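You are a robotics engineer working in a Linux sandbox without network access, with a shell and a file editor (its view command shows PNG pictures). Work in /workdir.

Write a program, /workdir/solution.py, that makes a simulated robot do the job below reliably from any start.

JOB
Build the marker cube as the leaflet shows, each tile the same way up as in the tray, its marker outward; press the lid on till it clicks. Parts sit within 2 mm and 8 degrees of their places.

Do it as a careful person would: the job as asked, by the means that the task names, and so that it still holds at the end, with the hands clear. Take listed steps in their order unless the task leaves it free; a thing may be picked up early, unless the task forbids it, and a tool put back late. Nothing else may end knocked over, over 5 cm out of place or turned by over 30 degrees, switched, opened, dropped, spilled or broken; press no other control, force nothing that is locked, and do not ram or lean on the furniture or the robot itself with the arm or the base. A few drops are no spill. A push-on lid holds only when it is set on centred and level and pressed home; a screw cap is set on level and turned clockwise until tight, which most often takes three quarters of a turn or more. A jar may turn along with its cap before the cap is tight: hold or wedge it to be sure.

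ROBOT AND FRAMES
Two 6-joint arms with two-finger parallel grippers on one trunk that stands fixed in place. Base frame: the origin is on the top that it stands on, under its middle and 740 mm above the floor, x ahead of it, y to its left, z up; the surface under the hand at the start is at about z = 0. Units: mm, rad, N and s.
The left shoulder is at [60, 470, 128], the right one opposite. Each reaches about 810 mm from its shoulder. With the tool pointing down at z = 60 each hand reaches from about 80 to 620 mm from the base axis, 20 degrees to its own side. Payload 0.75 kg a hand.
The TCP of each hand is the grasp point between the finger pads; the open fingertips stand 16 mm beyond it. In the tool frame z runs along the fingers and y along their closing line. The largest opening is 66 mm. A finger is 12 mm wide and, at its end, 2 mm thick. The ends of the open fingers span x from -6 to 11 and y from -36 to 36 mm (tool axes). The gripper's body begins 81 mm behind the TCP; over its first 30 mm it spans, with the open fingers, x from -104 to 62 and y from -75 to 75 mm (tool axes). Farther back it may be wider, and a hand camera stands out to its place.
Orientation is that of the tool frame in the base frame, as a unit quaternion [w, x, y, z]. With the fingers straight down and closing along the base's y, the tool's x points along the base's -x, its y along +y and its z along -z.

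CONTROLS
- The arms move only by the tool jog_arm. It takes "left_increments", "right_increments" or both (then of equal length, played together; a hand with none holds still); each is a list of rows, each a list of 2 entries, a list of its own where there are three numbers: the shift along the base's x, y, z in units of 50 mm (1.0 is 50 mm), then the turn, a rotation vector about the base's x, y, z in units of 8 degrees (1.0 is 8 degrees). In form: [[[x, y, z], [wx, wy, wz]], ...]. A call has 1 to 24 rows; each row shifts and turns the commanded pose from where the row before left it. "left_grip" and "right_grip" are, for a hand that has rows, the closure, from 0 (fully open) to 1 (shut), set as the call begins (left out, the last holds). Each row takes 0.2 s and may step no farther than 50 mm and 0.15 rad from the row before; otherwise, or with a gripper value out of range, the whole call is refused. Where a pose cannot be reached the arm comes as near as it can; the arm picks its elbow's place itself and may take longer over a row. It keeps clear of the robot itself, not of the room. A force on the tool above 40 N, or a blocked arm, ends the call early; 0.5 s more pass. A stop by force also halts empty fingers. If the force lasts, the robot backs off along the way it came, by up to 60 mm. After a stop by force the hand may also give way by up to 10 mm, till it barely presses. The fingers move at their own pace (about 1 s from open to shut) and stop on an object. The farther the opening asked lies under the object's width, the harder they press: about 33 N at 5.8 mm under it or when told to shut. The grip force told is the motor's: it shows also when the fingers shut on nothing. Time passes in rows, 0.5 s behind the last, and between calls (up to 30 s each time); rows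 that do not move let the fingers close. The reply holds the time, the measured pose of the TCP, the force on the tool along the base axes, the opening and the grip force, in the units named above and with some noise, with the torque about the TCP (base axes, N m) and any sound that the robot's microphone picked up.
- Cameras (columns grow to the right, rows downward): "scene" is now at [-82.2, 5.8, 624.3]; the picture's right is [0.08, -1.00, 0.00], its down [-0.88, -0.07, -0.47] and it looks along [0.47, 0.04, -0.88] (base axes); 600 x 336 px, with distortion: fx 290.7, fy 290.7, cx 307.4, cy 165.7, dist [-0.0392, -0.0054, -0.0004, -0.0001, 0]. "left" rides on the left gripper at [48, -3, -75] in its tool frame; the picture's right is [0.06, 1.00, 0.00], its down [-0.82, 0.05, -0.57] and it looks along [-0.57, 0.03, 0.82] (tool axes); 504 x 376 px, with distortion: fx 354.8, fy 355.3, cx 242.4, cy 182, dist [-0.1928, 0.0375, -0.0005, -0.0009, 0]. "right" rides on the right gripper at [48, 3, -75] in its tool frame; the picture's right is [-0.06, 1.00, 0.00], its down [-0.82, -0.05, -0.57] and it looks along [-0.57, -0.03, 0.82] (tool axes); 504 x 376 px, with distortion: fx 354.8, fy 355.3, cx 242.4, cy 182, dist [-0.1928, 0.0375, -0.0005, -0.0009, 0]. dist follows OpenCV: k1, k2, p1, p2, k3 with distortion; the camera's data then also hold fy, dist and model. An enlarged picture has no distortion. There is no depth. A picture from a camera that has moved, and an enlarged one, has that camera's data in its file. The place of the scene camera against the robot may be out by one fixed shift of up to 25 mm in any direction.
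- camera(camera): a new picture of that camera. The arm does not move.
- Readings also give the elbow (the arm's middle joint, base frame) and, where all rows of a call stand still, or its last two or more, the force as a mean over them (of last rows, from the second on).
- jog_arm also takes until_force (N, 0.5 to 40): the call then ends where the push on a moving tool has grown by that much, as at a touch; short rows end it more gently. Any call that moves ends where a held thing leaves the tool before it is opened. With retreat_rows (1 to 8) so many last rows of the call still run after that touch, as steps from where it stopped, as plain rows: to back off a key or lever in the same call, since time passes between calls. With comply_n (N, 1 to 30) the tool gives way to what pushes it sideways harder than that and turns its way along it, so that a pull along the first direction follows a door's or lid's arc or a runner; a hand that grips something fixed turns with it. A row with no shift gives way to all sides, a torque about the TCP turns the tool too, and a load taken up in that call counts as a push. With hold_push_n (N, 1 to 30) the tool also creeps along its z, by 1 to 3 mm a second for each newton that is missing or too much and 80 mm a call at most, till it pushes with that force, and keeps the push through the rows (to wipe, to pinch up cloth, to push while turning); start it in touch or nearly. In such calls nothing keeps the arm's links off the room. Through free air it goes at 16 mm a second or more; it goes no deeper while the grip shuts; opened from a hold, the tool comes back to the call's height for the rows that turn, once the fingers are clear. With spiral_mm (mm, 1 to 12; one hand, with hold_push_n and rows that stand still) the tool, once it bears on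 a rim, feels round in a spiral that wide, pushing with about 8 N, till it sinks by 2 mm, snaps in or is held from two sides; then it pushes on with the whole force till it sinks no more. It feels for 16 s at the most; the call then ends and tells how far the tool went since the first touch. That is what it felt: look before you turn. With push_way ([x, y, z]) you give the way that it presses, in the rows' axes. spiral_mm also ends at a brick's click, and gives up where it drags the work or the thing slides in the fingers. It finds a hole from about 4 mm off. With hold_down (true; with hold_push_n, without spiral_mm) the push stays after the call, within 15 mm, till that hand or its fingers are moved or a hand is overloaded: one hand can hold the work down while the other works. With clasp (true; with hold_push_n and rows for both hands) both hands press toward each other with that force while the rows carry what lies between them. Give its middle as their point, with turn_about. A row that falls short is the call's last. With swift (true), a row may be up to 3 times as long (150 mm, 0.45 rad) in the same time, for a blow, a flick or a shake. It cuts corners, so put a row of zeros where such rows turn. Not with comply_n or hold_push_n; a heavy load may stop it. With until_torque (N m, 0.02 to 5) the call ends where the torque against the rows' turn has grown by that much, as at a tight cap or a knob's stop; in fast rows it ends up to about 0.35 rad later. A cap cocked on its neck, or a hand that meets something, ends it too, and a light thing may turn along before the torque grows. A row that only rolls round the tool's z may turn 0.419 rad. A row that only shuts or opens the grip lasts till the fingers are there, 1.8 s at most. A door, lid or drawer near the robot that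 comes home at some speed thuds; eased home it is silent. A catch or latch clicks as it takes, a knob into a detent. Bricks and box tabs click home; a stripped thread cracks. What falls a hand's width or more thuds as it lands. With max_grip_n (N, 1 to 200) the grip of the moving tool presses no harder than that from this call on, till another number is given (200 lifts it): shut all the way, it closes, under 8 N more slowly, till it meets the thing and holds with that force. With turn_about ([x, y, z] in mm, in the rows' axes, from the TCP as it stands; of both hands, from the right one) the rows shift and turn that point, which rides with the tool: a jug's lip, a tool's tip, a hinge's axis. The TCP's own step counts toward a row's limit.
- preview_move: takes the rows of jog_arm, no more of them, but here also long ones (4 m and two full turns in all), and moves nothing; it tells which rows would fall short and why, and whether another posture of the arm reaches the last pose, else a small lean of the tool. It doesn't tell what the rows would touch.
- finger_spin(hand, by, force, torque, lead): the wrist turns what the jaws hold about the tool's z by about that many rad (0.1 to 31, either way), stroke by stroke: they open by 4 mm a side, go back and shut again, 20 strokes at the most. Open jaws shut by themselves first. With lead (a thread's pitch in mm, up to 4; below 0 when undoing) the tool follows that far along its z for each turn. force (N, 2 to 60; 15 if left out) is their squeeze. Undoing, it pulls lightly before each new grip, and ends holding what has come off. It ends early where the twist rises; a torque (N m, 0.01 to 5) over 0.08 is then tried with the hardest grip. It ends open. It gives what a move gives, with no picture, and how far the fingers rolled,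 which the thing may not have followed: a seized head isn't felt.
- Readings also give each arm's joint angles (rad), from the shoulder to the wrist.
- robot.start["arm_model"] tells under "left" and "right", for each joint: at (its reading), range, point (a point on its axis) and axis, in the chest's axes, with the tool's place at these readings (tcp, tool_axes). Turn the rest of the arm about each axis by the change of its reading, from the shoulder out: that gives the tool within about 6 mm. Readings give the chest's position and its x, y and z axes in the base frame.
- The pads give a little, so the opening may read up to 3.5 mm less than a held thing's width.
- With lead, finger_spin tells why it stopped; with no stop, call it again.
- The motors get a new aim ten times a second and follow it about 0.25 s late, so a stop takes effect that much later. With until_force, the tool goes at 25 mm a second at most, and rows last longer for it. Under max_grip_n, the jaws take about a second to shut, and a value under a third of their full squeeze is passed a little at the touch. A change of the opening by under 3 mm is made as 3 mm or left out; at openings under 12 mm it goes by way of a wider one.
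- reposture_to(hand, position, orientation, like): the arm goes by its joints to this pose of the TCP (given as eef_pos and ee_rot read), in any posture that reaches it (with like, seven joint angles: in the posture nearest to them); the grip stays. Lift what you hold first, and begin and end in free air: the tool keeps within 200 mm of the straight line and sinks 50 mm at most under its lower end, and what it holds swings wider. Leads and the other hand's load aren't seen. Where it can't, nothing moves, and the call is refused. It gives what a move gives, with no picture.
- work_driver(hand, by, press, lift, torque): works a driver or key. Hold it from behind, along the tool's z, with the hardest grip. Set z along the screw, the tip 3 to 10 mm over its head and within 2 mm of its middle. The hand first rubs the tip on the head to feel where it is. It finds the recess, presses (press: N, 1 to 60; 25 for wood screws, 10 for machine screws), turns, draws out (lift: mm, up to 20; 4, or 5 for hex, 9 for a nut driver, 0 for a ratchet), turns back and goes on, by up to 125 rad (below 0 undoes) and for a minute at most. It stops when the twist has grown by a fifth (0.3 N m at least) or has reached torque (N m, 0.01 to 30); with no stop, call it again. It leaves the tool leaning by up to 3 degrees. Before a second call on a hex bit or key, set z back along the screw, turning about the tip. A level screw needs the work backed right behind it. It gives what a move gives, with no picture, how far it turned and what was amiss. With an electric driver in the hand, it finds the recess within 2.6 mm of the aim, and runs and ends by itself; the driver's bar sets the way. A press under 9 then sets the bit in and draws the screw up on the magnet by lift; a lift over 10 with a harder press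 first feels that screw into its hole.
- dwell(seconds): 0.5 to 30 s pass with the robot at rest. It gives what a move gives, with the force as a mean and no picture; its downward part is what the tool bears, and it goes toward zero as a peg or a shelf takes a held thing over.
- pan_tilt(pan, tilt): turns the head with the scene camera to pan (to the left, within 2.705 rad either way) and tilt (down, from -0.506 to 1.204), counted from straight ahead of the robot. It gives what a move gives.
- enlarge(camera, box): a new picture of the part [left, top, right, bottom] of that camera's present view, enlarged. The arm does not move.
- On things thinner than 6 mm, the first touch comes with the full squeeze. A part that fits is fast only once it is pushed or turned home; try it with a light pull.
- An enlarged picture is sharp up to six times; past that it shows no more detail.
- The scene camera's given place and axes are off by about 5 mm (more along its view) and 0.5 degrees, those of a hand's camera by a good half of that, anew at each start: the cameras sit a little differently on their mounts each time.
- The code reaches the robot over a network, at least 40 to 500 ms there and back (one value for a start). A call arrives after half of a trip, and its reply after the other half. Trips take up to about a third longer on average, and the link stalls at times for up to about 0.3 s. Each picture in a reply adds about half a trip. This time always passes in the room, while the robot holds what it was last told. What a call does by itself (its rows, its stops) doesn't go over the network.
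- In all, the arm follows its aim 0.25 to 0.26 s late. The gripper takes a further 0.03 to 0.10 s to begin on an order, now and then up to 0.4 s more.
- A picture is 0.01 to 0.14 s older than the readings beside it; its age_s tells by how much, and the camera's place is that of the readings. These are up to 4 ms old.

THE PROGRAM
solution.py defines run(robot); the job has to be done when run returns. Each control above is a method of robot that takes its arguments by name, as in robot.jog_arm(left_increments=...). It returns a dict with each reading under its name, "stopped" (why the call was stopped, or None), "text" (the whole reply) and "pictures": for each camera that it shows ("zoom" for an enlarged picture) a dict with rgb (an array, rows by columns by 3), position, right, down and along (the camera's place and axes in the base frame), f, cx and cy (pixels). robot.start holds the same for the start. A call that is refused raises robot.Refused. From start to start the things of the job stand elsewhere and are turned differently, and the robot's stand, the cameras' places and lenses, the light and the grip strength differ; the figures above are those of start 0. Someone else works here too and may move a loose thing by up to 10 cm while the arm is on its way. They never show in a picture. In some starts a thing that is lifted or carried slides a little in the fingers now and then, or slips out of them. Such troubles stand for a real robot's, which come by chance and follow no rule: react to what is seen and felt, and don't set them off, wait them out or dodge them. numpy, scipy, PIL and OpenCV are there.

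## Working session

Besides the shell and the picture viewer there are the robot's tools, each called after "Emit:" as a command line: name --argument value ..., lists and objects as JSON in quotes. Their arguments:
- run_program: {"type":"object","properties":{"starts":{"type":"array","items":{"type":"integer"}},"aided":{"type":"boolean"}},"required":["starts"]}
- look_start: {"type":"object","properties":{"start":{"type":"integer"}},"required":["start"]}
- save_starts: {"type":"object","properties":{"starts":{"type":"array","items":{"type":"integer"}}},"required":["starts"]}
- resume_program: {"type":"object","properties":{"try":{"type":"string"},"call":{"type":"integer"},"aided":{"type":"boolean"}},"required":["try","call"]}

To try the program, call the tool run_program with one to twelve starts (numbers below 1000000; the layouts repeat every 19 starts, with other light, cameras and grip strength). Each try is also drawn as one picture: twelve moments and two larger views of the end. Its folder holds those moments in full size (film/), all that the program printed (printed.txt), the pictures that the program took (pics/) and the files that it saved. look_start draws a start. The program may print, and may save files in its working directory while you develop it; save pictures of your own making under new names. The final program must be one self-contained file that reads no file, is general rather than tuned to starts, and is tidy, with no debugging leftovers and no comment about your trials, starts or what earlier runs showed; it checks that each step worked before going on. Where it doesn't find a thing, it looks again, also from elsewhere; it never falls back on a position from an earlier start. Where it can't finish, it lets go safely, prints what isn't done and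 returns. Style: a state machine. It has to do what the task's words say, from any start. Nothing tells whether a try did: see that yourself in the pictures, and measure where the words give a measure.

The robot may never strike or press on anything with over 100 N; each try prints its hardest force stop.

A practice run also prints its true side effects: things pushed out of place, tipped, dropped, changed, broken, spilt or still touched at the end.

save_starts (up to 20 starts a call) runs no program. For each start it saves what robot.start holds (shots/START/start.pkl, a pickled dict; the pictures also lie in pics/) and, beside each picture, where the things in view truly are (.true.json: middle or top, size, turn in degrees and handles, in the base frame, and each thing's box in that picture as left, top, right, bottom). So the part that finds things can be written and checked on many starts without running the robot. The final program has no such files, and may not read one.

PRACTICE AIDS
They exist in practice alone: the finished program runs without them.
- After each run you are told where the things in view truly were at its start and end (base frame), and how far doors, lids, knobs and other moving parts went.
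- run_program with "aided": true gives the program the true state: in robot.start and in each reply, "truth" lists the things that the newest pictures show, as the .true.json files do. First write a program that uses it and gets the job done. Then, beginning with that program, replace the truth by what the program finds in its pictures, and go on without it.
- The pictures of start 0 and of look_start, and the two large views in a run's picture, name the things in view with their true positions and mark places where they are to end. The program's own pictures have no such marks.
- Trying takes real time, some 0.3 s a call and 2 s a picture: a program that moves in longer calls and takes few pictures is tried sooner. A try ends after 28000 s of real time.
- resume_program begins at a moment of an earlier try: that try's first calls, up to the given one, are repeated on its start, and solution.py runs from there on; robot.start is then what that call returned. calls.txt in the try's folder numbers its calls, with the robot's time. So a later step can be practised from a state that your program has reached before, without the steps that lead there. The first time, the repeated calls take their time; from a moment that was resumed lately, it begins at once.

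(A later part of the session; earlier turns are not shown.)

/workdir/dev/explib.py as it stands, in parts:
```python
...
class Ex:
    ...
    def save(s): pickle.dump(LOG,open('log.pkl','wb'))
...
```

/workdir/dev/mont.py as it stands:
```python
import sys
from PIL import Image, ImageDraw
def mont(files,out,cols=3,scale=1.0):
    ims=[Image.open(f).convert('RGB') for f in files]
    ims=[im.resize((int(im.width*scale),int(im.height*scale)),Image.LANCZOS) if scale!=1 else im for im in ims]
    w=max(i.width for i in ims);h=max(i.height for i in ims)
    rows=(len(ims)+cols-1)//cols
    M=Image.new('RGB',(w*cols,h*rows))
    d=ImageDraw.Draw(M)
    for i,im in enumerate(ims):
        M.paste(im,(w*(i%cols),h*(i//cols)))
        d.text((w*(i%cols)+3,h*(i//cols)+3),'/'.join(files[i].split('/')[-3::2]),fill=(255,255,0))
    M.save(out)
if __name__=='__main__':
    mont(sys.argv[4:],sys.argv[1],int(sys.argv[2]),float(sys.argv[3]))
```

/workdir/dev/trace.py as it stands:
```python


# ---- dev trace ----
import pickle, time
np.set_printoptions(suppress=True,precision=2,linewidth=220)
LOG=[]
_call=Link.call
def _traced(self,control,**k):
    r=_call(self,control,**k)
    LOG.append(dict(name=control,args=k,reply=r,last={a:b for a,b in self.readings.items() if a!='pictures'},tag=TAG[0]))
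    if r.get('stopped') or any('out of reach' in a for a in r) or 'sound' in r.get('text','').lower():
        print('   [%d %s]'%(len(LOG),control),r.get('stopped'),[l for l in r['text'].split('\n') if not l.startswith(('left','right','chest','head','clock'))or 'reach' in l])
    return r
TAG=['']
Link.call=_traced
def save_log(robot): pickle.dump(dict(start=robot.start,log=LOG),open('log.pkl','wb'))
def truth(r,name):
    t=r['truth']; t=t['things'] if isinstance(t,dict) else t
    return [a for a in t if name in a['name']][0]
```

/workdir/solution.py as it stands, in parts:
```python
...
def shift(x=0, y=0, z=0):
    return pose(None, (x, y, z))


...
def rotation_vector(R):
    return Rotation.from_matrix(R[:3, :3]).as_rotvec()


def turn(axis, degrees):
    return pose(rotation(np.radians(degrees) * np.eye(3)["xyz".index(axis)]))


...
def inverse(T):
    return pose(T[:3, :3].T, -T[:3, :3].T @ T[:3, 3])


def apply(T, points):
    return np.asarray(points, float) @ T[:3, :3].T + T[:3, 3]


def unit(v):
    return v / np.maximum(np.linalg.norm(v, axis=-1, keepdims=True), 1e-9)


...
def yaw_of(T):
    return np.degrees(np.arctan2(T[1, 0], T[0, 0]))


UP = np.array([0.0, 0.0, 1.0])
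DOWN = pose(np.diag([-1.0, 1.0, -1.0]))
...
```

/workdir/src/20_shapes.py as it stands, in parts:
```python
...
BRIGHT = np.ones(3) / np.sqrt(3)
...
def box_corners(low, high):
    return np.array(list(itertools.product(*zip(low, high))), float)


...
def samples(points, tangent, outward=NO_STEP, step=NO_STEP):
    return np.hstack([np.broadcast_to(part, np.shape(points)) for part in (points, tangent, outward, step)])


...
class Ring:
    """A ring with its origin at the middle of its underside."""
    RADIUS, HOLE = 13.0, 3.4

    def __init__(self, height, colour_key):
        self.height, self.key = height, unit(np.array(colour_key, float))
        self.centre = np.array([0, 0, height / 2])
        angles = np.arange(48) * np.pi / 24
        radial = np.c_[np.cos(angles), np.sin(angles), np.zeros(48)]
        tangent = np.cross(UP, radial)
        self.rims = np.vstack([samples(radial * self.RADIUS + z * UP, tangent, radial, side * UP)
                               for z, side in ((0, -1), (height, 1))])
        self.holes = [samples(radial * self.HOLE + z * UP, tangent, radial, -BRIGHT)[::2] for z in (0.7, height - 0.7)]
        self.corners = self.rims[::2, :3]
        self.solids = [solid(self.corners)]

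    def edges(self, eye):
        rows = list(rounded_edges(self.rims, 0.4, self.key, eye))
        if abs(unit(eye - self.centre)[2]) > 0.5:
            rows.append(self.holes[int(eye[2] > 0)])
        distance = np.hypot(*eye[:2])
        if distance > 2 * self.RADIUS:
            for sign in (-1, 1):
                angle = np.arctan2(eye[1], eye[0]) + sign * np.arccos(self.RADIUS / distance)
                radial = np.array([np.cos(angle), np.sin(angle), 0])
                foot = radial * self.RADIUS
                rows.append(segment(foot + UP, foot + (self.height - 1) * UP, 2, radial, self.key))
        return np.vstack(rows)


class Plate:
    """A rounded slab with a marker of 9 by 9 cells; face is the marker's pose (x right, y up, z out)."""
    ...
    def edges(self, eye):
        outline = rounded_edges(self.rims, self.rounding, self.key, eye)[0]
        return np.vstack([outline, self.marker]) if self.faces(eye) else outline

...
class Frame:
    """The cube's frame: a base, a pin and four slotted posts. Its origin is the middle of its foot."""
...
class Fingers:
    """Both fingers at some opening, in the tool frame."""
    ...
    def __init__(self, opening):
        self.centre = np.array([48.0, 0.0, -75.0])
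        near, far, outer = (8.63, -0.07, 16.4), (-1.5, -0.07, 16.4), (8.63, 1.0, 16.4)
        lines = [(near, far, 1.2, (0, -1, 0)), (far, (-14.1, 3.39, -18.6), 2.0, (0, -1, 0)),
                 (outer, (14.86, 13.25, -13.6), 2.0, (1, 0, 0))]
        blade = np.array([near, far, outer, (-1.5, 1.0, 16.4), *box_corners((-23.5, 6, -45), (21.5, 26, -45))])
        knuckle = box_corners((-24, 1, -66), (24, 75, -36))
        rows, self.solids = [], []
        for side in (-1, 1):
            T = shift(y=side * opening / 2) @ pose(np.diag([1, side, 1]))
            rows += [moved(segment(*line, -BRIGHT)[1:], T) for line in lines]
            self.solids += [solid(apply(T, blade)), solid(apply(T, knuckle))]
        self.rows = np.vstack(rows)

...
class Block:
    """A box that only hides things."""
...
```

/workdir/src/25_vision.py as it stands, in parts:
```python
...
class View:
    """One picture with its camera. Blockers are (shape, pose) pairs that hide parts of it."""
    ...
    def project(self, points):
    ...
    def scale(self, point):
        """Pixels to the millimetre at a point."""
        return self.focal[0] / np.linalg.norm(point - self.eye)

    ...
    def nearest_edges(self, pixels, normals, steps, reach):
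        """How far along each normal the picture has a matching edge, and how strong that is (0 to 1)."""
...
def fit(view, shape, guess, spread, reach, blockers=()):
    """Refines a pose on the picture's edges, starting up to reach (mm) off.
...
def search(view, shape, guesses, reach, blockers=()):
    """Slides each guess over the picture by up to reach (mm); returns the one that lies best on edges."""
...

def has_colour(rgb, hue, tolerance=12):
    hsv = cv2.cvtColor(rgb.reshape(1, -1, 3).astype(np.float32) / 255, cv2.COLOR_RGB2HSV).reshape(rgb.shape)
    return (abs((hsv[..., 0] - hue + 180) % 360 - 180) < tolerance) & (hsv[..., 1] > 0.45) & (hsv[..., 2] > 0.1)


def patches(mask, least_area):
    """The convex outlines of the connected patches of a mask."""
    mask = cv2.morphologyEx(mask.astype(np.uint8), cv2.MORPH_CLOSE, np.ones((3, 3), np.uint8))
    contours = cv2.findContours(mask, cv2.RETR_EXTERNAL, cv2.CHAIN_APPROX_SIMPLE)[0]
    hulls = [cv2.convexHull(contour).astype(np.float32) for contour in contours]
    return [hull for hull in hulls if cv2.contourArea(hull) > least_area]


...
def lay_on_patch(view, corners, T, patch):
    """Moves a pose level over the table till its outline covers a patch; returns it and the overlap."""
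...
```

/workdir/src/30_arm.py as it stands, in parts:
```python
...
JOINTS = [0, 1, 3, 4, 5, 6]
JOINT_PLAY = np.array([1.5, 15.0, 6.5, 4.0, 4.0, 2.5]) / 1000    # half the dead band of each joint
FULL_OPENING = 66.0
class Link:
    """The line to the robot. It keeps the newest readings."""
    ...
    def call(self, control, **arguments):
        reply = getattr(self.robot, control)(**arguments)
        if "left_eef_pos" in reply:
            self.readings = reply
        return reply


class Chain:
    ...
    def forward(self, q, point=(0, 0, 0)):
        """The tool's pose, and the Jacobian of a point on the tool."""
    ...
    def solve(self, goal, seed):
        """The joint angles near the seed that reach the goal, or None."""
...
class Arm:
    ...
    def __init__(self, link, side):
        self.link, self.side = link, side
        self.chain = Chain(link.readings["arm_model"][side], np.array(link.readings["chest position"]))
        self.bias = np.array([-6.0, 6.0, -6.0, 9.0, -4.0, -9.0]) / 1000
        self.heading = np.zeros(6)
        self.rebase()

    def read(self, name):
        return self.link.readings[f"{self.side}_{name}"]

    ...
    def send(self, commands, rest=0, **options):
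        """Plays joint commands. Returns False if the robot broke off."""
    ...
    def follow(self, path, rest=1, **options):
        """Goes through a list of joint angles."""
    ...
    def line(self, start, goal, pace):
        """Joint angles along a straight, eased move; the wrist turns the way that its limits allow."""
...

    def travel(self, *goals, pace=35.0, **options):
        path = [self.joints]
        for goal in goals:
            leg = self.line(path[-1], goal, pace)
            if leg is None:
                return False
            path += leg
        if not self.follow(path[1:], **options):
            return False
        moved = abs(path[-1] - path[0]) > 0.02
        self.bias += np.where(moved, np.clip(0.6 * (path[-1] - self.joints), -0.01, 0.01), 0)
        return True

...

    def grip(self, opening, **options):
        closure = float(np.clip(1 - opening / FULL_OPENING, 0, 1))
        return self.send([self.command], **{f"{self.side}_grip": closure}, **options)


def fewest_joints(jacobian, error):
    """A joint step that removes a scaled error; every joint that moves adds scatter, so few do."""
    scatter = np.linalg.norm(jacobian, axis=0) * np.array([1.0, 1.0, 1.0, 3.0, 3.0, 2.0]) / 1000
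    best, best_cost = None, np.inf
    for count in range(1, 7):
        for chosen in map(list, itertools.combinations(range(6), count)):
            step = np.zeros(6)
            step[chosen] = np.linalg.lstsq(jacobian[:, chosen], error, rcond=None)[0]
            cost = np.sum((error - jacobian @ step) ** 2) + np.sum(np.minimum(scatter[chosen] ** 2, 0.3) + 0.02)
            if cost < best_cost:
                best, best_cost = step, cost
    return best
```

View /workdir/dev/a.png

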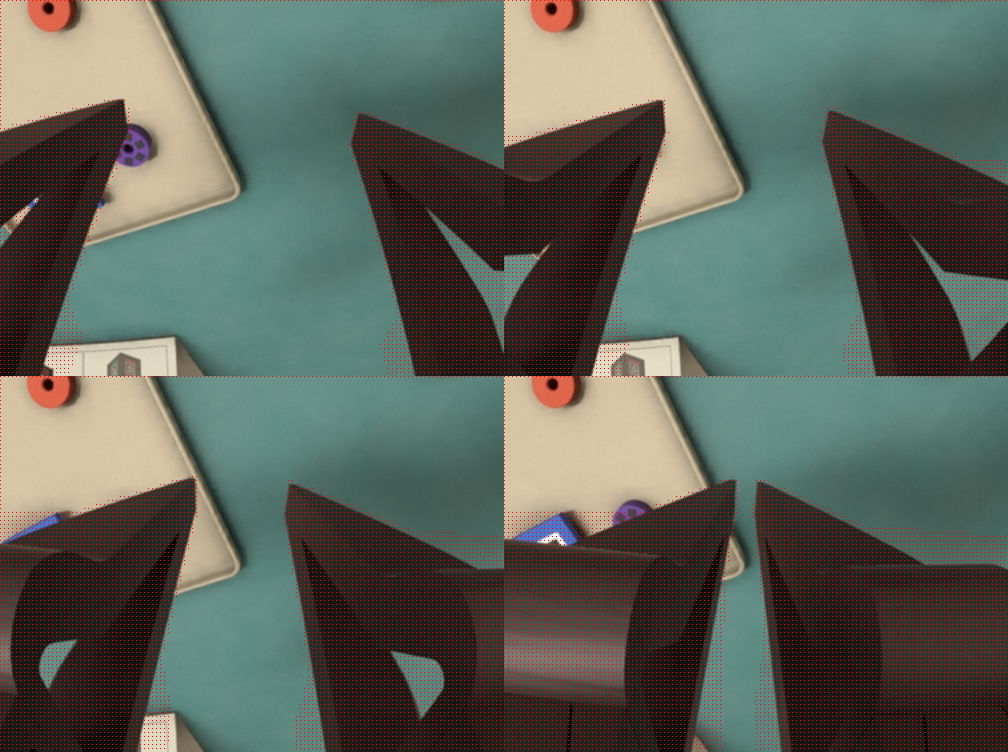

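```bash
cd /workdir; python - <<'E'
s=open('src/20_shapes.py').read()
s=s.replace("""        self.holes = [samples(radial * self.HOLE + z * UP, tangent, radial, -BRIGHT)[::2] for z in (0.7, height - 0.7)]\n""","")
s=s.replace("""        if abs(unit(eye - self.centre)[2]) > 0.5:
            rows.append(self.holes[int(eye[2] > 0)])
""","")
s=s.replace("    RADIUS, HOLE = 13.0, 3.4\n","    RADIUS = 13.0\n")
open('src/20_shapes.py','w').write(s)
s=open('src/25_vision.py').read()
s=s.replace('''def has_colour(rgb, hue, tolerance=12):''','''def has_colour(rgb, hue, saturation, tolerance=12):''').replace("(hsv[..., 1] > 0.45)","(hsv[..., 1] > saturation)")
open('src/25_vision.py','w').write(s)
s=open('src/30_arm.py').read()
s=s.replace("np.array([1.5, 15.0, 6.5, 4.0, 4.0, 2.5])","np.array([2.5, 15.0, 6.5, 3.0, 3.5, 2.5])")
s=s.replace("np.array([-6.0, 6.0, -6.0, 9.0, -4.0, -9.0])","np.array([1.0, -12.0, -2.0, 0.0, -2.0, 1.0])")
a=s.index("    def travel("); b=s.index("    def grip(")
s=s[:a]+'''    def travel(self, *goals, pace=35.0, free=True, **options):
        """Goes through the goals in straight lines. In free air it learns from where it ends."""
        path = [self.joints]
        for goal in goals:
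            leg = self.line(path[-1], goal, pace)
            if leg is None:
                return False
            path += leg
        if not self.follow(path[1:], **options):
            return False
        if free:
            moved_far = abs(path[-1] - path[0]) > 0.02
            self.bias += moved_far * np.clip(0.6 * (path[-1] - self.joints), -0.01, 0.01)
        return True

    def synchronise(self, goal):
        """Makes the commanded pose a known one, by naming it outright."""
        x, y, z, w = Rotation.from_matrix(goal[:3, :3]).as_quat()
        self.link.call("reposture_to", hand=self.side, position=list(goal[:3, 3]), orientation=[w, x, y, z])
        self.commanded_pose, self.command = goal, self.chain.solve(goal, self.joints)

    def nudge(self, step):
        """Turns some joints by small angles; the others are eased back from the edge of their play."""
        heading = np.sign(step)
        self.command = self.command + step + JOINT_PLAY * (heading - self.heading) * np.where(heading, 1, 0.6)
        self.heading = np.where(heading, heading, 0.4 * self.heading)
        return self.send([self.command], rest=1)

    def settle(self, goal, point, across=1.0, height=1.2, degrees=1.2, tries=6):
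        """Trims the pose until a point on the tool is close enough to where the goal puts it."""
        for attempt in range(tries + 1):
            miss = apply(goal, point) - apply(self.tool, point)
            twist = rotation_vector(goal @ inverse(self.tool))
            level = np.degrees(np.linalg.norm(twist[:2])) < degrees
            square = np.degrees(abs(twist[2])) < degrees
            if np.linalg.norm(miss[:2]) < across and abs(miss[2]) < height and level and square:
                return True
            weights = 1 / np.array([across, across, height, *[np.radians(degrees)] * 3])
            jacobian = self.chain.forward(self.joints, point)[1] * weights[:, None]
            joints = [0, 1, 2] + [3, 4] * (not level) + [5] * (not square or not level)
            if attempt == tries or not self.nudge(0.8 * fewest_joints(jacobian, np.r_[miss, twist] * weights, joints)):
                return False

'''+s[b:]
a=s.index("def fewest_joints")
s=s[:a]+'''def fewest_joints(jacobian, error, joints):
    """A joint step that removes a scaled error; every joint that moves adds scatter, so few do."""
    best, best_cost = None, np.inf
    for count in range(1, len(joints) + 1):
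        for chosen in map(list, itertools.combinations(joints, count)):
            step = np.zeros(6)
            step[chosen] = np.linalg.lstsq(jacobian[:, chosen], error, rcond=None)[0]
            cost = np.sum((error - jacobian @ step) ** 2) + 0.25 * count
            if cost < best_cost:
                best, best_cost = step, cost
    return best


class Hand(Arm):
    """An arm with its camera, and what its fingers hold."""

    def __init__(self, link, side):
        super().__init__(link, side)
        self.lens = link.readings["pictures"][side]
        self.mount = inverse(self.tool) @ View(self.lens).pose
        self.mount_error = np.eye(4)

    def calibrate(self, picture):
        """Finds how the camera truly sits on the hand, from where it sees the open fingers."""
        view = View(picture)
        tool, fingers = view.pose @ inverse(self.mount), Fingers(self.opening)
        rough = search(view, fingers, [tool], 9)
        rough = shift(*(apply(rough, fingers.centre) - apply(tool, fingers.centre))) @ tool
        seen, quality = fit(view, fingers, rough, (3, 0.1), 1.0)
        self.mount_error = inverse(tool) @ seen
        return quality > 0.8

    def look(self, points=None):
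        """A new picture, enlarged round the points if there are any. Its tool is the pose it was taken at."""
        if points is None:
            picture = self.link.call("camera", camera=self.side)["pictures"][self.side]
        else:
            lens = View(self.lens)
            pixels = lens.project(apply(lens.pose @ inverse(self.tool @ inverse(self.mount_error) @ self.mount), points))
            box = box_round(pixels, lens.size)
            picture = self.link.call("enlarge", camera=self.side, box=box)["pictures"]["zoom"]
        tool = View(picture).pose @ inverse(self.mount)
        view = View(picture, tool @ inverse(self.mount_error) @ inverse(tool), [(Fingers(self.opening), tool)])
        view.tool = tool
        return view


def box_round(pixels, size):
    """A box of the picture's own shape round some pixels, with a margin, inside the picture."""
    low, high = pixels.min(axis=0) - 22, pixels.max(axis=0) + 22
    extent = size * np.clip(((high - low) / size).max(), 0.3, 0.95)
    corner = np.clip((low + high - extent) / 2, 0, size - extent)
    return [int(v) for v in (*corner, *(corner + extent))]
'''
open('src/30_arm.py','w').write(s)
s=open('src/20_shapes.py').read()
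s=s.replace("        self.centre = np.array([48.0, 0.0, -75.0])\n","        self.centre = self.TIP\n")
open('src/20_shapes.py','w').write(s)
E
cat > dev/common.py <<'E'

FRAME=Frame()
def tile_shape(key): return Plate((-19.5,-2,0),(19.5,2,44),1.2,key,shift(0,-2.28,22.5)@turn('x',90),2.96,2.6)
SH={'ballast':(Ring(14,(1,0.5,-1.5)),39,.5),'damper':(Ring(9,(1,-1,0)),9,.5),'sensor':(Ring(10,(0.3,-1,0.7)),272,.25),
 'lid':(Plate((-28,-28,0),(28,28,6),1.2,(-1,-0.3,1.3),shift(z=6.2),4.34,3.9),220,.4),
 'red m':(tile_shape((1,-1,0)),3,.5),'green':(tile_shape((-.5,1,-.7)),134,.35),'yellow':(tile_shape((.5,.5,-1)),45,.5),'orange':(tile_shape((1,-.3,-.7)),22,.5)}
HOLDER=Block((-23,-5,0),(23,5,10.5))
def desc(T): return '%s yaw %.1f tilt %s'%(T[:3,3].round(2),yaw_of(T),np.degrees(np.cross(UP,T[:3,2]))[:2].round(2))
NPIC=[0]
def show(view,items,name):
    from PIL import Image
    sc=1.3; im=cv2.resize(view.rgb,None,fx=sc,fy=sc,interpolation=cv2.INTER_CUBIC)
    for it in items:
        rows,px,n=view.edges(*it)
        if len(rows)==0: continue
        c=max(1,0.2*view.scale(apply(it[1],it[0].centre))); off,w=view.nearest_edges(px,n,rows[:,9:],3*c)
        for u,r,ww in zip(px,off,w): cv2.circle(im,tuple(int(a) for a in((u+0.5)*sc*16-8)),16,(0,255,0) if ww>0 and abs(r)<c else (255,0,255) if ww>0 else (0,200,255),-1,cv2.LINE_AA,4)
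    Image.fromarray(im).save('d%03d_%s.jpg'%(len(LOG),name),quality=88)
    LOG[-1]['items']=[(type(i[0]).__name__,i[1]) for i in items]; LOG[-1]['pose']=view.pose; LOG[-1]['tool']=getattr(view,'tool',None)
def start_up(robot):
    L=Link(robot); A={h:Hand(L,h) for h in('left','right')}
    for h in A: print(h,A[h].calibrate(robot.start['pictures'][h]),apply(A[h].mount_error,Fingers.TIP)-Fingers.TIP)
    for h,s in(('left',1),('right',-1)):
        A[h].travel(shift(200,s*170,230)@DOWN,shift(200,s*300,230)@DOWN,free=False); A[h].synchronise(shift(200,s*300,230)@DOWN)
    return L,A
def tip_at(z,yaw=0,tilt=0): return shift(z=z)@turn('z',yaw)@turn('y',tilt)@DOWN@shift(*-Fingers.TIP)
def locate(view,name,guess):
    sh,hue,sat=SH[name]; tile=name in('red m','green','yellow','orange')
    corners=sh.corners if not tile else box_corners((-19.5,-2,10),(19.5,2,44))
    c=[lay_on_patch(view,corners,guess,p) for p in patches(has_colour(view.rgb,hue,sat),100)]
    T,iou=max(c,key=lambda b:b[1]-np.linalg.norm(b[0][:3,3]-guess[:3,3])/200)
    T,q=fit(view,sh,T,(10,4),4,[(HOLDER,T)]*tile); T,q=fit(view,sh,T,(10,4),1,[(HOLDER,T)]*tile)
    print('  locate',name,'iou %.2f q %.2f'%(iou,q),desc(T),'off',(T-guess)[:3,3]); show(view,[(sh,T,[(HOLDER,T)]*tile)],name)
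    return T
def pick(a,name,T,G,width,force):
    sh=SH[name][0]; tile=name in('red m','green','yellow','orange')
    look=shift(z=60)@T@G@shift(20,0,0); up=look.copy(); up[2,3]=max(up[2,3],140)
    a.travel(up,look,**{a.side+'_grip':max(0,1-(width+18)/66)})
    T=locate(a.look(),name,T)
    a.travel(shift(z=22)@T@G)
    v=a.look(apply(T,sh.corners)); T2,q=fit(v,sh,T,(5,3),3,[(HOLDER,T)]*tile); print('  near q %.2f'%q,desc(T2),'off',(T2-T)[:3,3]); T=T2; show(v,[(sh,T,[(HOLDER,T)]*tile)],name)
    a.travel(shift(z=1.5)@T@G,pace=12); e=apply(T@G,Fingers.TIP)-apply(a.tool,Fingers.TIP); n=len(LOG)
    ok=a.settle(T@G,Fingers.TIP); print('  down err',e,'settled',ok,len(LOG)-n,apply(T@G,Fingers.TIP)-apply(a.tool,Fingers.TIP))
    H=inverse(a.tool)@T
    a.grip(0,max_grip_n=force,rest=3); print('  gripped',a.opening,a.read('gripper_force'))
    a.travel(a.tool@shift(z=-16),shift(z=70)@a.tool,pace=15)
    v=a.look(apply(a.tool@H,sh.corners)); T,q=fit(v,sh,v.tool@H,(3,4),3); H2=inverse(v.tool)@T
    print('  held q %.2f'%q,'moved in hand',desc(inverse(H)@H2),a.opening); show(v,[(sh,T)],name+'_held')
    return H2
def measure(a,sh,H,F,others,reach=2,tag=''):
    v=a.look(np.vstack([apply(F,FRAME.corners),apply(a.tool@H,sh.corners)]) if reach<10 else None)
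    T,q=fit(v,sh,v.tool@H,(2,3),2,[(FRAME,F)] if reach<=2 else []); bl=[(sh,T)]+[(s,F@X) for s,X in others]
    if reach>2: F=search(v,FRAME,[F@turn('z',y) for y in(-4,0,4)],reach,bl); F,qf=fit(v,FRAME,F,(8,4),3,bl); bl=[(sh,T)]+[(s,F@X) for s,X in others]
    F,qf=fit(v,FRAME,F,(4,2),1.5,bl)
    show(v,[(sh,T,[(FRAME,F)]),(FRAME,F,bl)],'m'+tag); H2=inverse(v.tool)@T
    print('  measure',tag,'q %.2f %.2f'%(q,qf),'frame',desc(F),'| part in frame',desc(inverse(F)@T),'| slip',desc(inverse(H)@H2),'F',a.read('wrist_force'))
    return H2,F
E
cat > dev/e7.py <<'E'

def run(robot):
    try:
        tr=lambda n:truth(robot.start,n)
        L,A=start_up(robot)
        a=A['right']
        for yaw in(0,90,180,45):
          for x in(130,110,95,80,65):
            path=a.line(a.joints,shift(200,0,130)@turn('z',yaw)@DOWN,3000); path+=a.line(path[-1],shift(x,0,100)@turn('z',yaw)@DOWN,3000)
            rows=a.rows([path[len(path)//2-1],path[-2],path[-1]])[0] if False else None
            T1=shift(200,0,130)@turn('z',yaw)@DOWN;C=a.commanded_pose
            rows=[[list((T1-C)[:3,3]/50),[0,0,yaw/8]],[[(x-200)/50,0,-0.6],[0,0,0]]]
            print(yaw,x,L.call('preview_move',right_increments=rows)['text'][:300])
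        t=tr('frame'); F=shift(*t['centre'][:2],0)@turn('z',t['yaw']+90-90)
        others=[]; a=A['left']; z=6
        for name,force in(('ballast',20),('damper',12),('sensor',15)):
            print(name); t=tr(name); sh=SH[name][0]; T=shift(*t['centre'][:2],t['foot_top_z'][0])
            H=pick(a,name,T,tip_at(3,0),26,force)
            tool=lambda zz:F@shift(z=zz)@turn('z',90)@inverse(H)
            a.travel(shift(z=130-a.tool[2,3])@a.tool,tool(100),shift(-15,0,0)@tool(75))
            H,F=measure(a,sh,H,F,others,25)
            a.travel(tool(48)); H,F=measure(a,sh,H,F,others)
            n=len(LOG); ok=a.settle(tool(46),H[:3,3],0.7,2,1.5); print('  settled',ok,len(LOG)-n); H,F=measure(a,sh,H,F,others)
            a.travel(tool(max(19,z+2)),pace=8,free=False); H,F=measure(a,sh,H,F,others,tag='down')
            a.grip(36,rest=2); a.travel(shift(z=45)@a.tool,pace=15)
            v=a.look(apply(F,FRAME.corners)); others.append((sh,shift(z=z))); F,q=fit(v,FRAME,F,(5,3),4,[(s,F@X) for s,X in others]); T,q2=fit(v,sh,F@shift(z=z),(2,1),3,[(FRAME,F)])
            print('  after',q,q2,desc(inverse(F)@T)); show(v,[(FRAME,F),(sh,T,[(FRAME,F)])],'after'); z+=sh.height
        a.travel(shift(z=60)@a.tool,shift(200,300,230)@DOWN)
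        a=A['right']; name='red m'; t=tr(name); sh=SH[name][0]; T=shift(*t['centre'][:2],4)@turn('z',t['yaw'])
        t=tr('frame'); F=shift(*t['centre'][:2],0)@turn('z',t['yaw'])
        H=pick(a,name,T,tip_at(35,90),39,25)
        tool=lambda zz:F@shift(0,-24.1,zz)@inverse(H)
        a.travel(shift(z=150-a.tool[2,3])@a.tool,tool(90),tool(75)); H,F=measure(a,sh,H,F,others,25)
        a.travel(tool(56)); H,F=measure(a,sh,H,F,others)
        n=len(LOG); ok=a.settle(tool(53),H[:3,3],0.5,1.5,0.8,10); print('  settled',ok,len(LOG)-n); H,F=measure(a,sh,H,F,others)
        for k in range(4):
            a.nudge(np.array([0,0.006,0,0,0,0])); H,F=measure(a,sh,H,F,others,tag='down')
    finally: save_log(robot)
E
cat > dev/mk.sh <<'E'
#!/bin/bash
cd /workdir; cat src/[0-3]*.py dev/trace.py dev/common.py dev/$1.py > solution.py; python -c "import solution"
E
chmod +x dev/mk.sh; dev/mk.sh e7
```

```text
(no output)
```

Emit:
run_program --starts '[6]' --aided true

```text
start 6: the program ran to its end; ended at 149 s after 120 calls; force stops 0; side effects: mc red is still touched; picture: runs/010_start6/film.png
truly, at the start (base frame, mm): cube frame middle [182.0, -6.0, 25.0], turned -86.0 degrees; brass ballast middle [110.0, 25.0, 7.0], turned 11.0 degrees; rubber damper middle [93.0, 232.0, 9.0], turned -90.0 degrees; motion sensor middle [185.0, 232.0, 9.0], turned -90.0 degrees; red marker tile middle [188.0, -151.0, 26.0], turned -87.0 degrees; green marker tile middle [102.0, -239.0, 26.0], turned -87.0 degrees; yellow marker tile middle [192.0, -235.0, 26.0], turned -87.0 degrees; orange marker tile middle [98.0, -155.0, 26.0], turned -87.0 degrees; cube lid middle [164.0, 152.0, 11.0], turned -56.0 degrees; marker cube leaflet middle [399.0, 50.0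, 133.0], turned -97.0 degrees; cube core tray middle [145.0, 190.0, 6.0], turned -90.0 degrees; marker tile tray middle [145.0, -195.0, 7.0], turned -87.0 degrees
truly, at the end (base frame, mm): cube frame middle [183.0, -9.0, 25.0], turned -86.0 degrees; brass ballast middle [183.0, -9.0, 13.0], turned 19.0 degrees; rubber damper middle [183.0, -9.0, 25.0], turned -92.0 degrees; motion sensor middle [196.0, 178.0, 17.0], turned -56.0 degrees; red marker tile middle [160.0, -12.0, 73.0], turned -86.0 degrees; green marker tile middle [102.0, -239.0, 26.0], turned -87.0 degrees; yellow marker tile middle [192.0, -235.0, 26.0], turned -87.0 degrees; orange marker tile middle [98.0, -156.0, 26.0], turned -87.0 degrees; cube lid middle [164.0, 152.0, 11.0], turned -56.0 degrees; marker tile tray middle [145.0, -196.0, 7.0], turned -87.0 degrees; cube core tray middle [145.0, 190.0, 6.0], turned -90.0 degrees; marker cube leaflet middle [399.0, 50.0, 133.0], turned -97.0 degrees
, 18.9, -2.0]
  settled True 2
  measure  q 0.19 0.20 frame [171.99 -10.17   4.74] yaw -85.5 tilt [-0.42  4.29] | part in frame [-0.18 -0.4  46.2 ] yaw 90.1 tilt [ 4.34 -0.5 ] | slip [ 0.34  0.62 -0.08] yaw -0.0 tilt [ 0.27 -3.18] F [-3.2, 11.0, 0.0]
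  measure down q 0.13 0.25 frame [172.34 -11.04   5.84] yaw -86.6 tilt [-1.82  3.37] | part in frame [ 1.09  0.96 39.01] yaw 91.4 tilt [-0.25  0.54] | slip [-0.26 -0.01 -0.14] yaw 0.0 tilt [-0.05 -0.16] F [-4.6, 13.4, 7.3]
  after 0.2581818181818182 0.32432432432432434 [ 0.38  1.38 28.87] yaw 0.0 tilt [-0.04 -0.02]
  locate red m iou 0.88 q 1.00 [ 171.58 -144.52    5.58] yaw -89.1 tilt [2.52 3.72] off [-16.42   6.48   1.58]
  near q 0.74 [ 175.38 -144.5     0.16] yaw -89.7 tilt [2.81 3.59] off [ 3.8   0.03 -5.42]
  down err [ 0.5  -1.32 -0.64] settled True 1 [0.2  0.81 0.66]
  gripped 38.1 23.8
  held q 0.36 moved in hand [ 0.71  3.59 -2.74] yaw -0.3 tilt [ 1.71 -0.08] 38.1
  measure  q 0.33 0.81 frame [166.17  -3.9    2.72] yaw -86.5 tilt [2.35 4.35] | part in frame [ -0.11 -14.07  68.82] yaw 0.1 tilt [ 3.87 -2.89] | slip [ 0.05 -0.26  0.07] yaw -0.3 tilt [-0.29  0.1 ] F [1.4, 3.5, 6.1]
  measure  q 0.35 0.50 frame [166.97  -4.72   3.84] yaw -86.7 tilt [0.65 5.31] | part in frame [  1.16 -24.68  52.03] yaw 1.0 tilt [3.03 2.03] | slip [-0.45  1.01  0.89] yaw 0.6 tilt [2.15 0.89] F [3.6, 18.5, 0.4]
  settled True 7
  measure  q 0.40 0.76 frame [168.18  -2.76   3.74] yaw -86.8 tilt [2.44 4.2 ] | part in frame [  0.47 -24.9   55.21] yaw -0.0 tilt [-3.06 -2.78] | slip [ 0.4  -0.87  1.69] yaw -0.2 tilt [-2.07 -0.99] F [4.9, 10.8, 1.8]
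  measure down q 0.41 0.81 frame [167.93  -2.86   3.35] yaw -86.8 tilt [2.47 4.21] | part in frame [  1.83 -25.57  54.13] yaw -0.1 tilt [-3.65 -3.08] | slip [ 0.   -0.2   0.31] yaw -0.1 tilt [-0.5  -0.02] F [0.4, 2.1, 4.5]
  measure down q 0.41 0.80 frame [168.47  -2.86   3.36] yaw -86.9 tilt [2.5  4.16] | part in frame [  2.46 -25.79  50.41] yaw -0.0 tilt [-3.86 -3.56] | slip [ 0.03 -0.01 -0.  ] yaw 0.0 tilt [-0.03 -0.01] F [-1.7, -7.8, 0.2]
  measure down q 0.42 0.81 frame [168.69  -3.14   3.53] yaw -86.8 tilt [2.47 4.21] | part in frame [  2.74 -25.94  48.12] yaw -0.1 tilt [-3.89 -3.77] | slip [-0.02  0.    0.05] yaw -0.0 tilt [ 0.04 -0.  ] F [-0.6, -4.7, 2.4]
  measure down q 0.43 0.82 frame [169.09  -3.3    3.56] yaw -86.9 tilt [2.43 4.19] | part in frame [  3.33 -26.11  43.97] yaw -0.0 tilt [-4.02 -4.2 ] | slip [ 0.01  0.03 -0.01] yaw -0.0 tilt [0.04 0.01] F [-3.3, -12.7, -1.9]
```

```bash
cd /workdir; d=$(ls -d runs/*|tail -1); cat $d/printed.txt; ls $d
```

```text
left True [ 0.6  -2.76 -0.22]
right True [ 2.94  2.07 -0.56]
0 130 every row is in reach
0 110 every row is in reach
0 95 every row is in reach
0 80 every row is in reach
0 65 every row is in reach
90 130 every row is in reach
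90 110 every row is in reach
90 95 every row is in reach
90 80 every row is in reach
90 65 right hand would fall short: row 2 (row 2: the arm would meet the robot's body; short by 4.0 mm and 0.0 rad; no clear posture reaches the last pose from here; it does with the tool turned by [0.0, 0.524, 0.0] rad about the base axes)
180 130 every row is in reach
180 110 every row is in reach
180 95 every row is in reach
180 80 right hand would fall short: row 2 (row 2: the arm would meet the robot's body; short by 14.0 mm and 0.0 rad; no clear posture reaches the last pose from here; it does with the tool turned by [-0.192, 0.192, 0.0] rad about the base axes)
180 65 right hand would fall short: row 2 (row 2: the arm would meet the robot's body; short by 29.0 mm and 0.0 rad; no clear posture reaches the last pose from here; it does with the tool turned by [-0.192, 0.192, 0.0] rad about the base axes)
45 130 every row is in reach
45 110 every row is in reach
45 95 every row is in reach
45 80 every row is in reach
45 65 every row is in reach
ballast
  locate ballast iou 0.84 q 0.89 [104.61  26.23   2.68] yaw -0.0 tilt [-0.97  1.47] off [-5.39  1.23  2.68]
  near q 0.91 [106.23  26.4    3.85] yaw -0.0 tilt [-0.87  1.86] off [1.62 0.17 1.17]
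  down err [ 0.1   0.03 -0.88] settled True 0 [ 0.1   0.03 -0.88]
  gripped 24.6 17.6
  held q 0.88 moved in hand [1.11 0.13 1.22] yaw -0.0 tilt [-0.16 -0.16] 24.6
  measure  q 0.90 0.82 frame [176.02  -6.5    2.72] yaw -87.1 tilt [-1.17  2.94] | part in frame [  0.67 -13.93  72.45] yaw 90.7 tilt [3.13 0.07] | slip [-0.17 -0.12  0.13] yaw -0.0 tilt [-0.42  0.  ] F [1.7, -5.6, 4.3]
  measure  q 0.86 0.86 frame [177.67  -6.67   4.35] yaw -86.9 tilt [-1.38  2.93] | part in frame [ 0.3  -1.03 47.66] yaw 89.4 tilt [0.08 0.32] | slip [ 0.1   0.05 -0.06] yaw -0.0 tilt [ 0.32 -0.21] F [1.7, -5.0, 5.0]
  settled True 4
  measure  q 0.85 0.87 frame [177.5   -6.55   4.41] yaw -86.9 tilt [-1.37  2.96] | part in frame [ 0.19  0.53 47.44] yaw 89.6 tilt [0.17 0.33] | slip [ 0.06  0.03 -0.09] yaw -0.0 tilt [-0.16 -0.  ] F [-1.3, 3.8, -0.6]
  measure down q 0.87 0.24 frame [179.14  -7.32   4.63] yaw -87.8 tilt [-2.44  1.32] | part in frame [ 0.56  1.   19.7 ] yaw 91.0 tilt [-1.67  2.  ] | slip [-0.08  0.04  0.96] yaw 0.0 tilt [0.78 0.08] F [0.7, -5.1, 5.2]
  after 0.8745387453874539 0.9636363636363636 [-0.29  0.13  5.72] yaw 0.0 tilt [0.31 0.26]
damper
  locate damper iou 0.97 q 0.89 [ 85.32 233.19   3.42] yaw -0.0 tilt [ 0.13 -0.34] off [-7.68  1.19 -0.58]
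  near q 0.97 [ 87.37 233.25   5.44] yaw -0.0 tilt [-0.78  0.97] off [2.05 0.06 2.02]
  down err [ 0.7   0.16 -1.44] settled True 1 [-0.5  -0.08 -1.04]
  gripped 24.4 10.8
  held q 0.98 moved in hand [ 1.97  0.26 -0.78] yaw 0.0 tilt [-0.27 -0.56] 24.4
  measure  q 0.96 0.82 frame [176.84  -9.16   3.72] yaw -86.7 tilt [-1.51  2.95] | part in frame [ -0.4  -14.34  72.79] yaw 89.8 tilt [-0.53  0.11] | slip [-0.45 -0.11  0.8 ] yaw -0.0 tilt [-0.06  0.09] F [1.2, -5.5, 7.2]
  measure  q 0.98 0.88 frame [178.38  -7.98   4.61] yaw -86.5 tilt [-1.41  2.93] | part in frame [-0.58  1.49 43.  ] yaw 89.6 tilt [0.47 0.51] | slip [ 0.36  0.09 -0.49] yaw -0.0 tilt [ 0.2  -0.51] F [2.5, -5.5, 5.3]
  settled True 2
  measure  q 0.98 0.88 frame [178.47  -8.23   4.53] yaw -86.5 tilt [-1.4   2.91] | part in frame [-0.15 -0.35 46.31] yaw 89.8 tilt [ 0.51 -0.11] | slip [-0.01 -0.04 -0.  ] yaw 0.0 tilt [-0.19  0.  ] F [5.0, -17.4, -0.8]
  measure down q 0.32 0.86 frame [178.96  -8.57   4.31] yaw -86.4 tilt [-1.28  2.82] | part in frame [ 0.51 -0.15 30.05] yaw 90.2 tilt [ 0.99 -1.47] | slip [ 0.2  -0.25 -0.46] yaw 0.0 tilt [-0.62 -0.84] F [1.5, -2.3, 15.3]
  after 0.8484848484848485 0.92 [-0.19 -0.34 21.08] yaw -0.0 tilt [ 0.85 -0.15]
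sensor
  locate sensor iou 0.94 q 0.87 [178.18 230.61   3.67] yaw 0.0 tilt [-0.59 -1.14] off [-6.82 -1.39 -0.33]
  near q 0.42 [177.72 231.76  10.24] yaw 0.1 tilt [-1.13 -7.39] off [-0.45  1.15  6.57]
  down err [-0.4   1.19 -2.16] settled True 3 [-0.01 -0.13  0.23]
  gripped 24.4 13.9
  held q 0.51 moved in hand [-0.85  0.07 -0.76] yaw 0.0 tilt [-0.1  -2.67] 24.4
   [79 jog_arm] stopped in row 6 (left hand): the held thing left the tool; the commanded pose is now the measured one ['stopped in row 6 (left hand): the held thing left the tool; the commanded pose is now the measured one']
  measure  q 0.06 0.81 frame [172.62 -10.83   4.91] yaw -86.5 tilt [-1.61  2.88] | part in frame [-125.9     7.34  104.6 ] yaw 88.0 tilt [6.36 0.58] | slip [ 0.56 -0.33  0.21] yaw 0.0 tilt [0.04 0.22] F [-0.3, -0.3, 1.1]
  measure  q 0.19 0.17 frame [172.32 -10.28   4.51] yaw -84.8 tilt [-0.74  3.66] | part in frame [ 0.4  -2.25 49.12] yaw 88.3 tilt [ 2.1  -1.59] | slip [-0.02  0.15 -0.29] yaw 0.0 tilt [-0.31 -1.3 ] F [-5.9, 18.9, -2.0]
  settled True 2
  measure  q 0.19 0.20 frame [171.99 -10.17   4.74] yaw -85.5 tilt [-0.42  4.29] | part in frame [-0.18 -0.4  46.2 ] yaw 90.1 tilt [ 4.34 -0.5 ] | slip [ 0.34  0.62 -0.08] yaw -0.0 tilt [ 0.27 -3.18] F [-3.2, 11.0, 0.0]
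  measure down q 0.13 0.25 frame [172.34 -11.04   5.84] yaw -86.6 tilt [-1.82  3.37] | part in frame [ 1.09  0.96 39.01] yaw 91.4 tilt [-0.25  0.54] | slip [-0.26 -0.01 -0.14] yaw 0.0 tilt [-0.05 -0.16] F [-4.6, 13.4, 7.3]
  after 0.2581818181818182 0.32432432432432434 [ 0.38  1.38 28.87] yaw 0.0 tilt [-0.04 -0.02]
  locate red m iou 0.88 q 1.00 [ 171.58 -144.52    5.58] yaw -89.1 tilt [2.52 3.72] off [-16.42   6.48   1.58]
  near q 0.74 [ 175.38 -144.5     0.16] yaw -89.7 tilt [2.81 3.59] off [ 3.8   0.03 -5.42]
  down err [ 0.5  -1.32 -0.64] settled True 1 [0.2  0.81 0.66]
  gripped 38.1 23.8
  held q 0.36 moved in hand [ 0.71  3.59 -2.74] yaw -0.3 tilt [ 1.71 -0.08] 38.1
  measure  q 0.33 0.81 frame [166.17  -3.9    2.72] yaw -86.5 tilt [2.35 4.35] | part in frame [ -0.11 -14.07  68.82] yaw 0.1 tilt [ 3.87 -2.89] | slip [ 0.05 -0.26  0.07] yaw -0.3 tilt [-0.29  0.1 ] F [1.4, 3.5, 6.1]
  measure  q 0.35 0.50 frame [166.97  -4.72   3.84] yaw -86.7 tilt [0.65 5.31] | part in frame [  1.16 -24.68  52.03] yaw 1.0 tilt [3.03 2.03] | slip [-0.45  1.01  0.89] yaw 0.6 tilt [2.15 0.89] F [3.6, 18.5, 0.4]
  settled True 7
  measure  q 0.40 0.76 frame [168.18  -2.76   3.74] yaw -86.8 tilt [2.44 4.2 ] | part in frame [  0.47 -24.9   55.21] yaw -0.0 tilt [-3.06 -2.78] | slip [ 0.4  -0.87  1.69] yaw -0.2 tilt [-2.07 -0.99] F [4.9, 10.8, 1.8]
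  measure down q 0.41 0.81 frame [167.93  -2.86   3.35] yaw -86.8 tilt [2.47 4.21] | part in frame [  1.83 -25.57  54.13] yaw -0.1 tilt [-3.65 -3.08] | slip [ 0.   -0.2   0.31] yaw -0.1 tilt [-0.5  -0.02] F [0.4, 2.1, 4.5]
  measure down q 0.41 0.80 frame [168.47  -2.86   3.36] yaw -86.9 tilt [2.5  4.16] | part in frame [  2.46 -25.79  50.41] yaw -0.0 tilt [-3.86 -3.56] | slip [ 0.03 -0.01 -0.  ] yaw 0.0 tilt [-0.03 -0.01] F [-1.7, -7.8, 0.2]
  measure down q 0.42 0.81 frame [168.69  -3.14   3.53] yaw -86.8 tilt [2.47 4.21] | part in frame [  2.74 -25.94  48.12] yaw -0.1 tilt [-3.89 -3.77] | slip [-0.02  0.    0.05] yaw -0.0 tilt [ 0.04 -0.  ] F [-0.6, -4.7, 2.4]
  measure down q 0.43 0.82 frame [169.09  -3.3    3.56] yaw -86.9 tilt [2.43 4.19] | part in frame [  3.33 -26.11  43.97] yaw -0.0 tilt [-4.02 -4.2 ] | slip [ 0.01  0.03 -0.01] yaw -0.0 tilt [0.04 0.01] F [-3.3, -12.7, -1.9]
calls.txt
d026_ballast.jpg
d028_ballast.jpg
d032_ballast_held.jpg
d034_m.jpg
d036_m.jpg
d041_m.jpg
d043_mdown.jpg
d046_after.jpg
d048_damper.jpg
d050_damper.jpg
d055_damper_held.jpg
d057_m.jpg
d059_m.jpg
d062_m.jpg
d064_mdown.jpg
d067_after.jpg
d069_sensor.jpg
d071_sensor.jpg
d078_sensor_held.jpg
d080_m.jpg
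d082_m.jpg
d085_m.jpg
d087_mdown.jpg
d090_after.jpg
d093_red m.jpg
d095_red m.jpg
d100_red m_held.jpg
d102_m.jpg
d104_m.jpg
d112_m.jpg
d114_mdown.jpg
d116_mdown.jpg
d118_mdown.jpg
d120_mdown.jpg
film
film.png
log.pkl
pics
printed.txt
solution.py
```

```bash
cd /workdir; d=$(ls -d runs/*|tail -1); python dev/mont.py dev/a.png 4 0.7 $d/d0{26,28,32,34,41,43,46,50,64,69,71,78}*.jpg; python dev/mont.py dev/b.png 3 0.9 "$d/d093_red m.jpg" "$d/d095_red m.jpg" "$d/d100_red m_held.jpg" $d/d1{02,12,20}*.jpg
```

```text
(no output)
```

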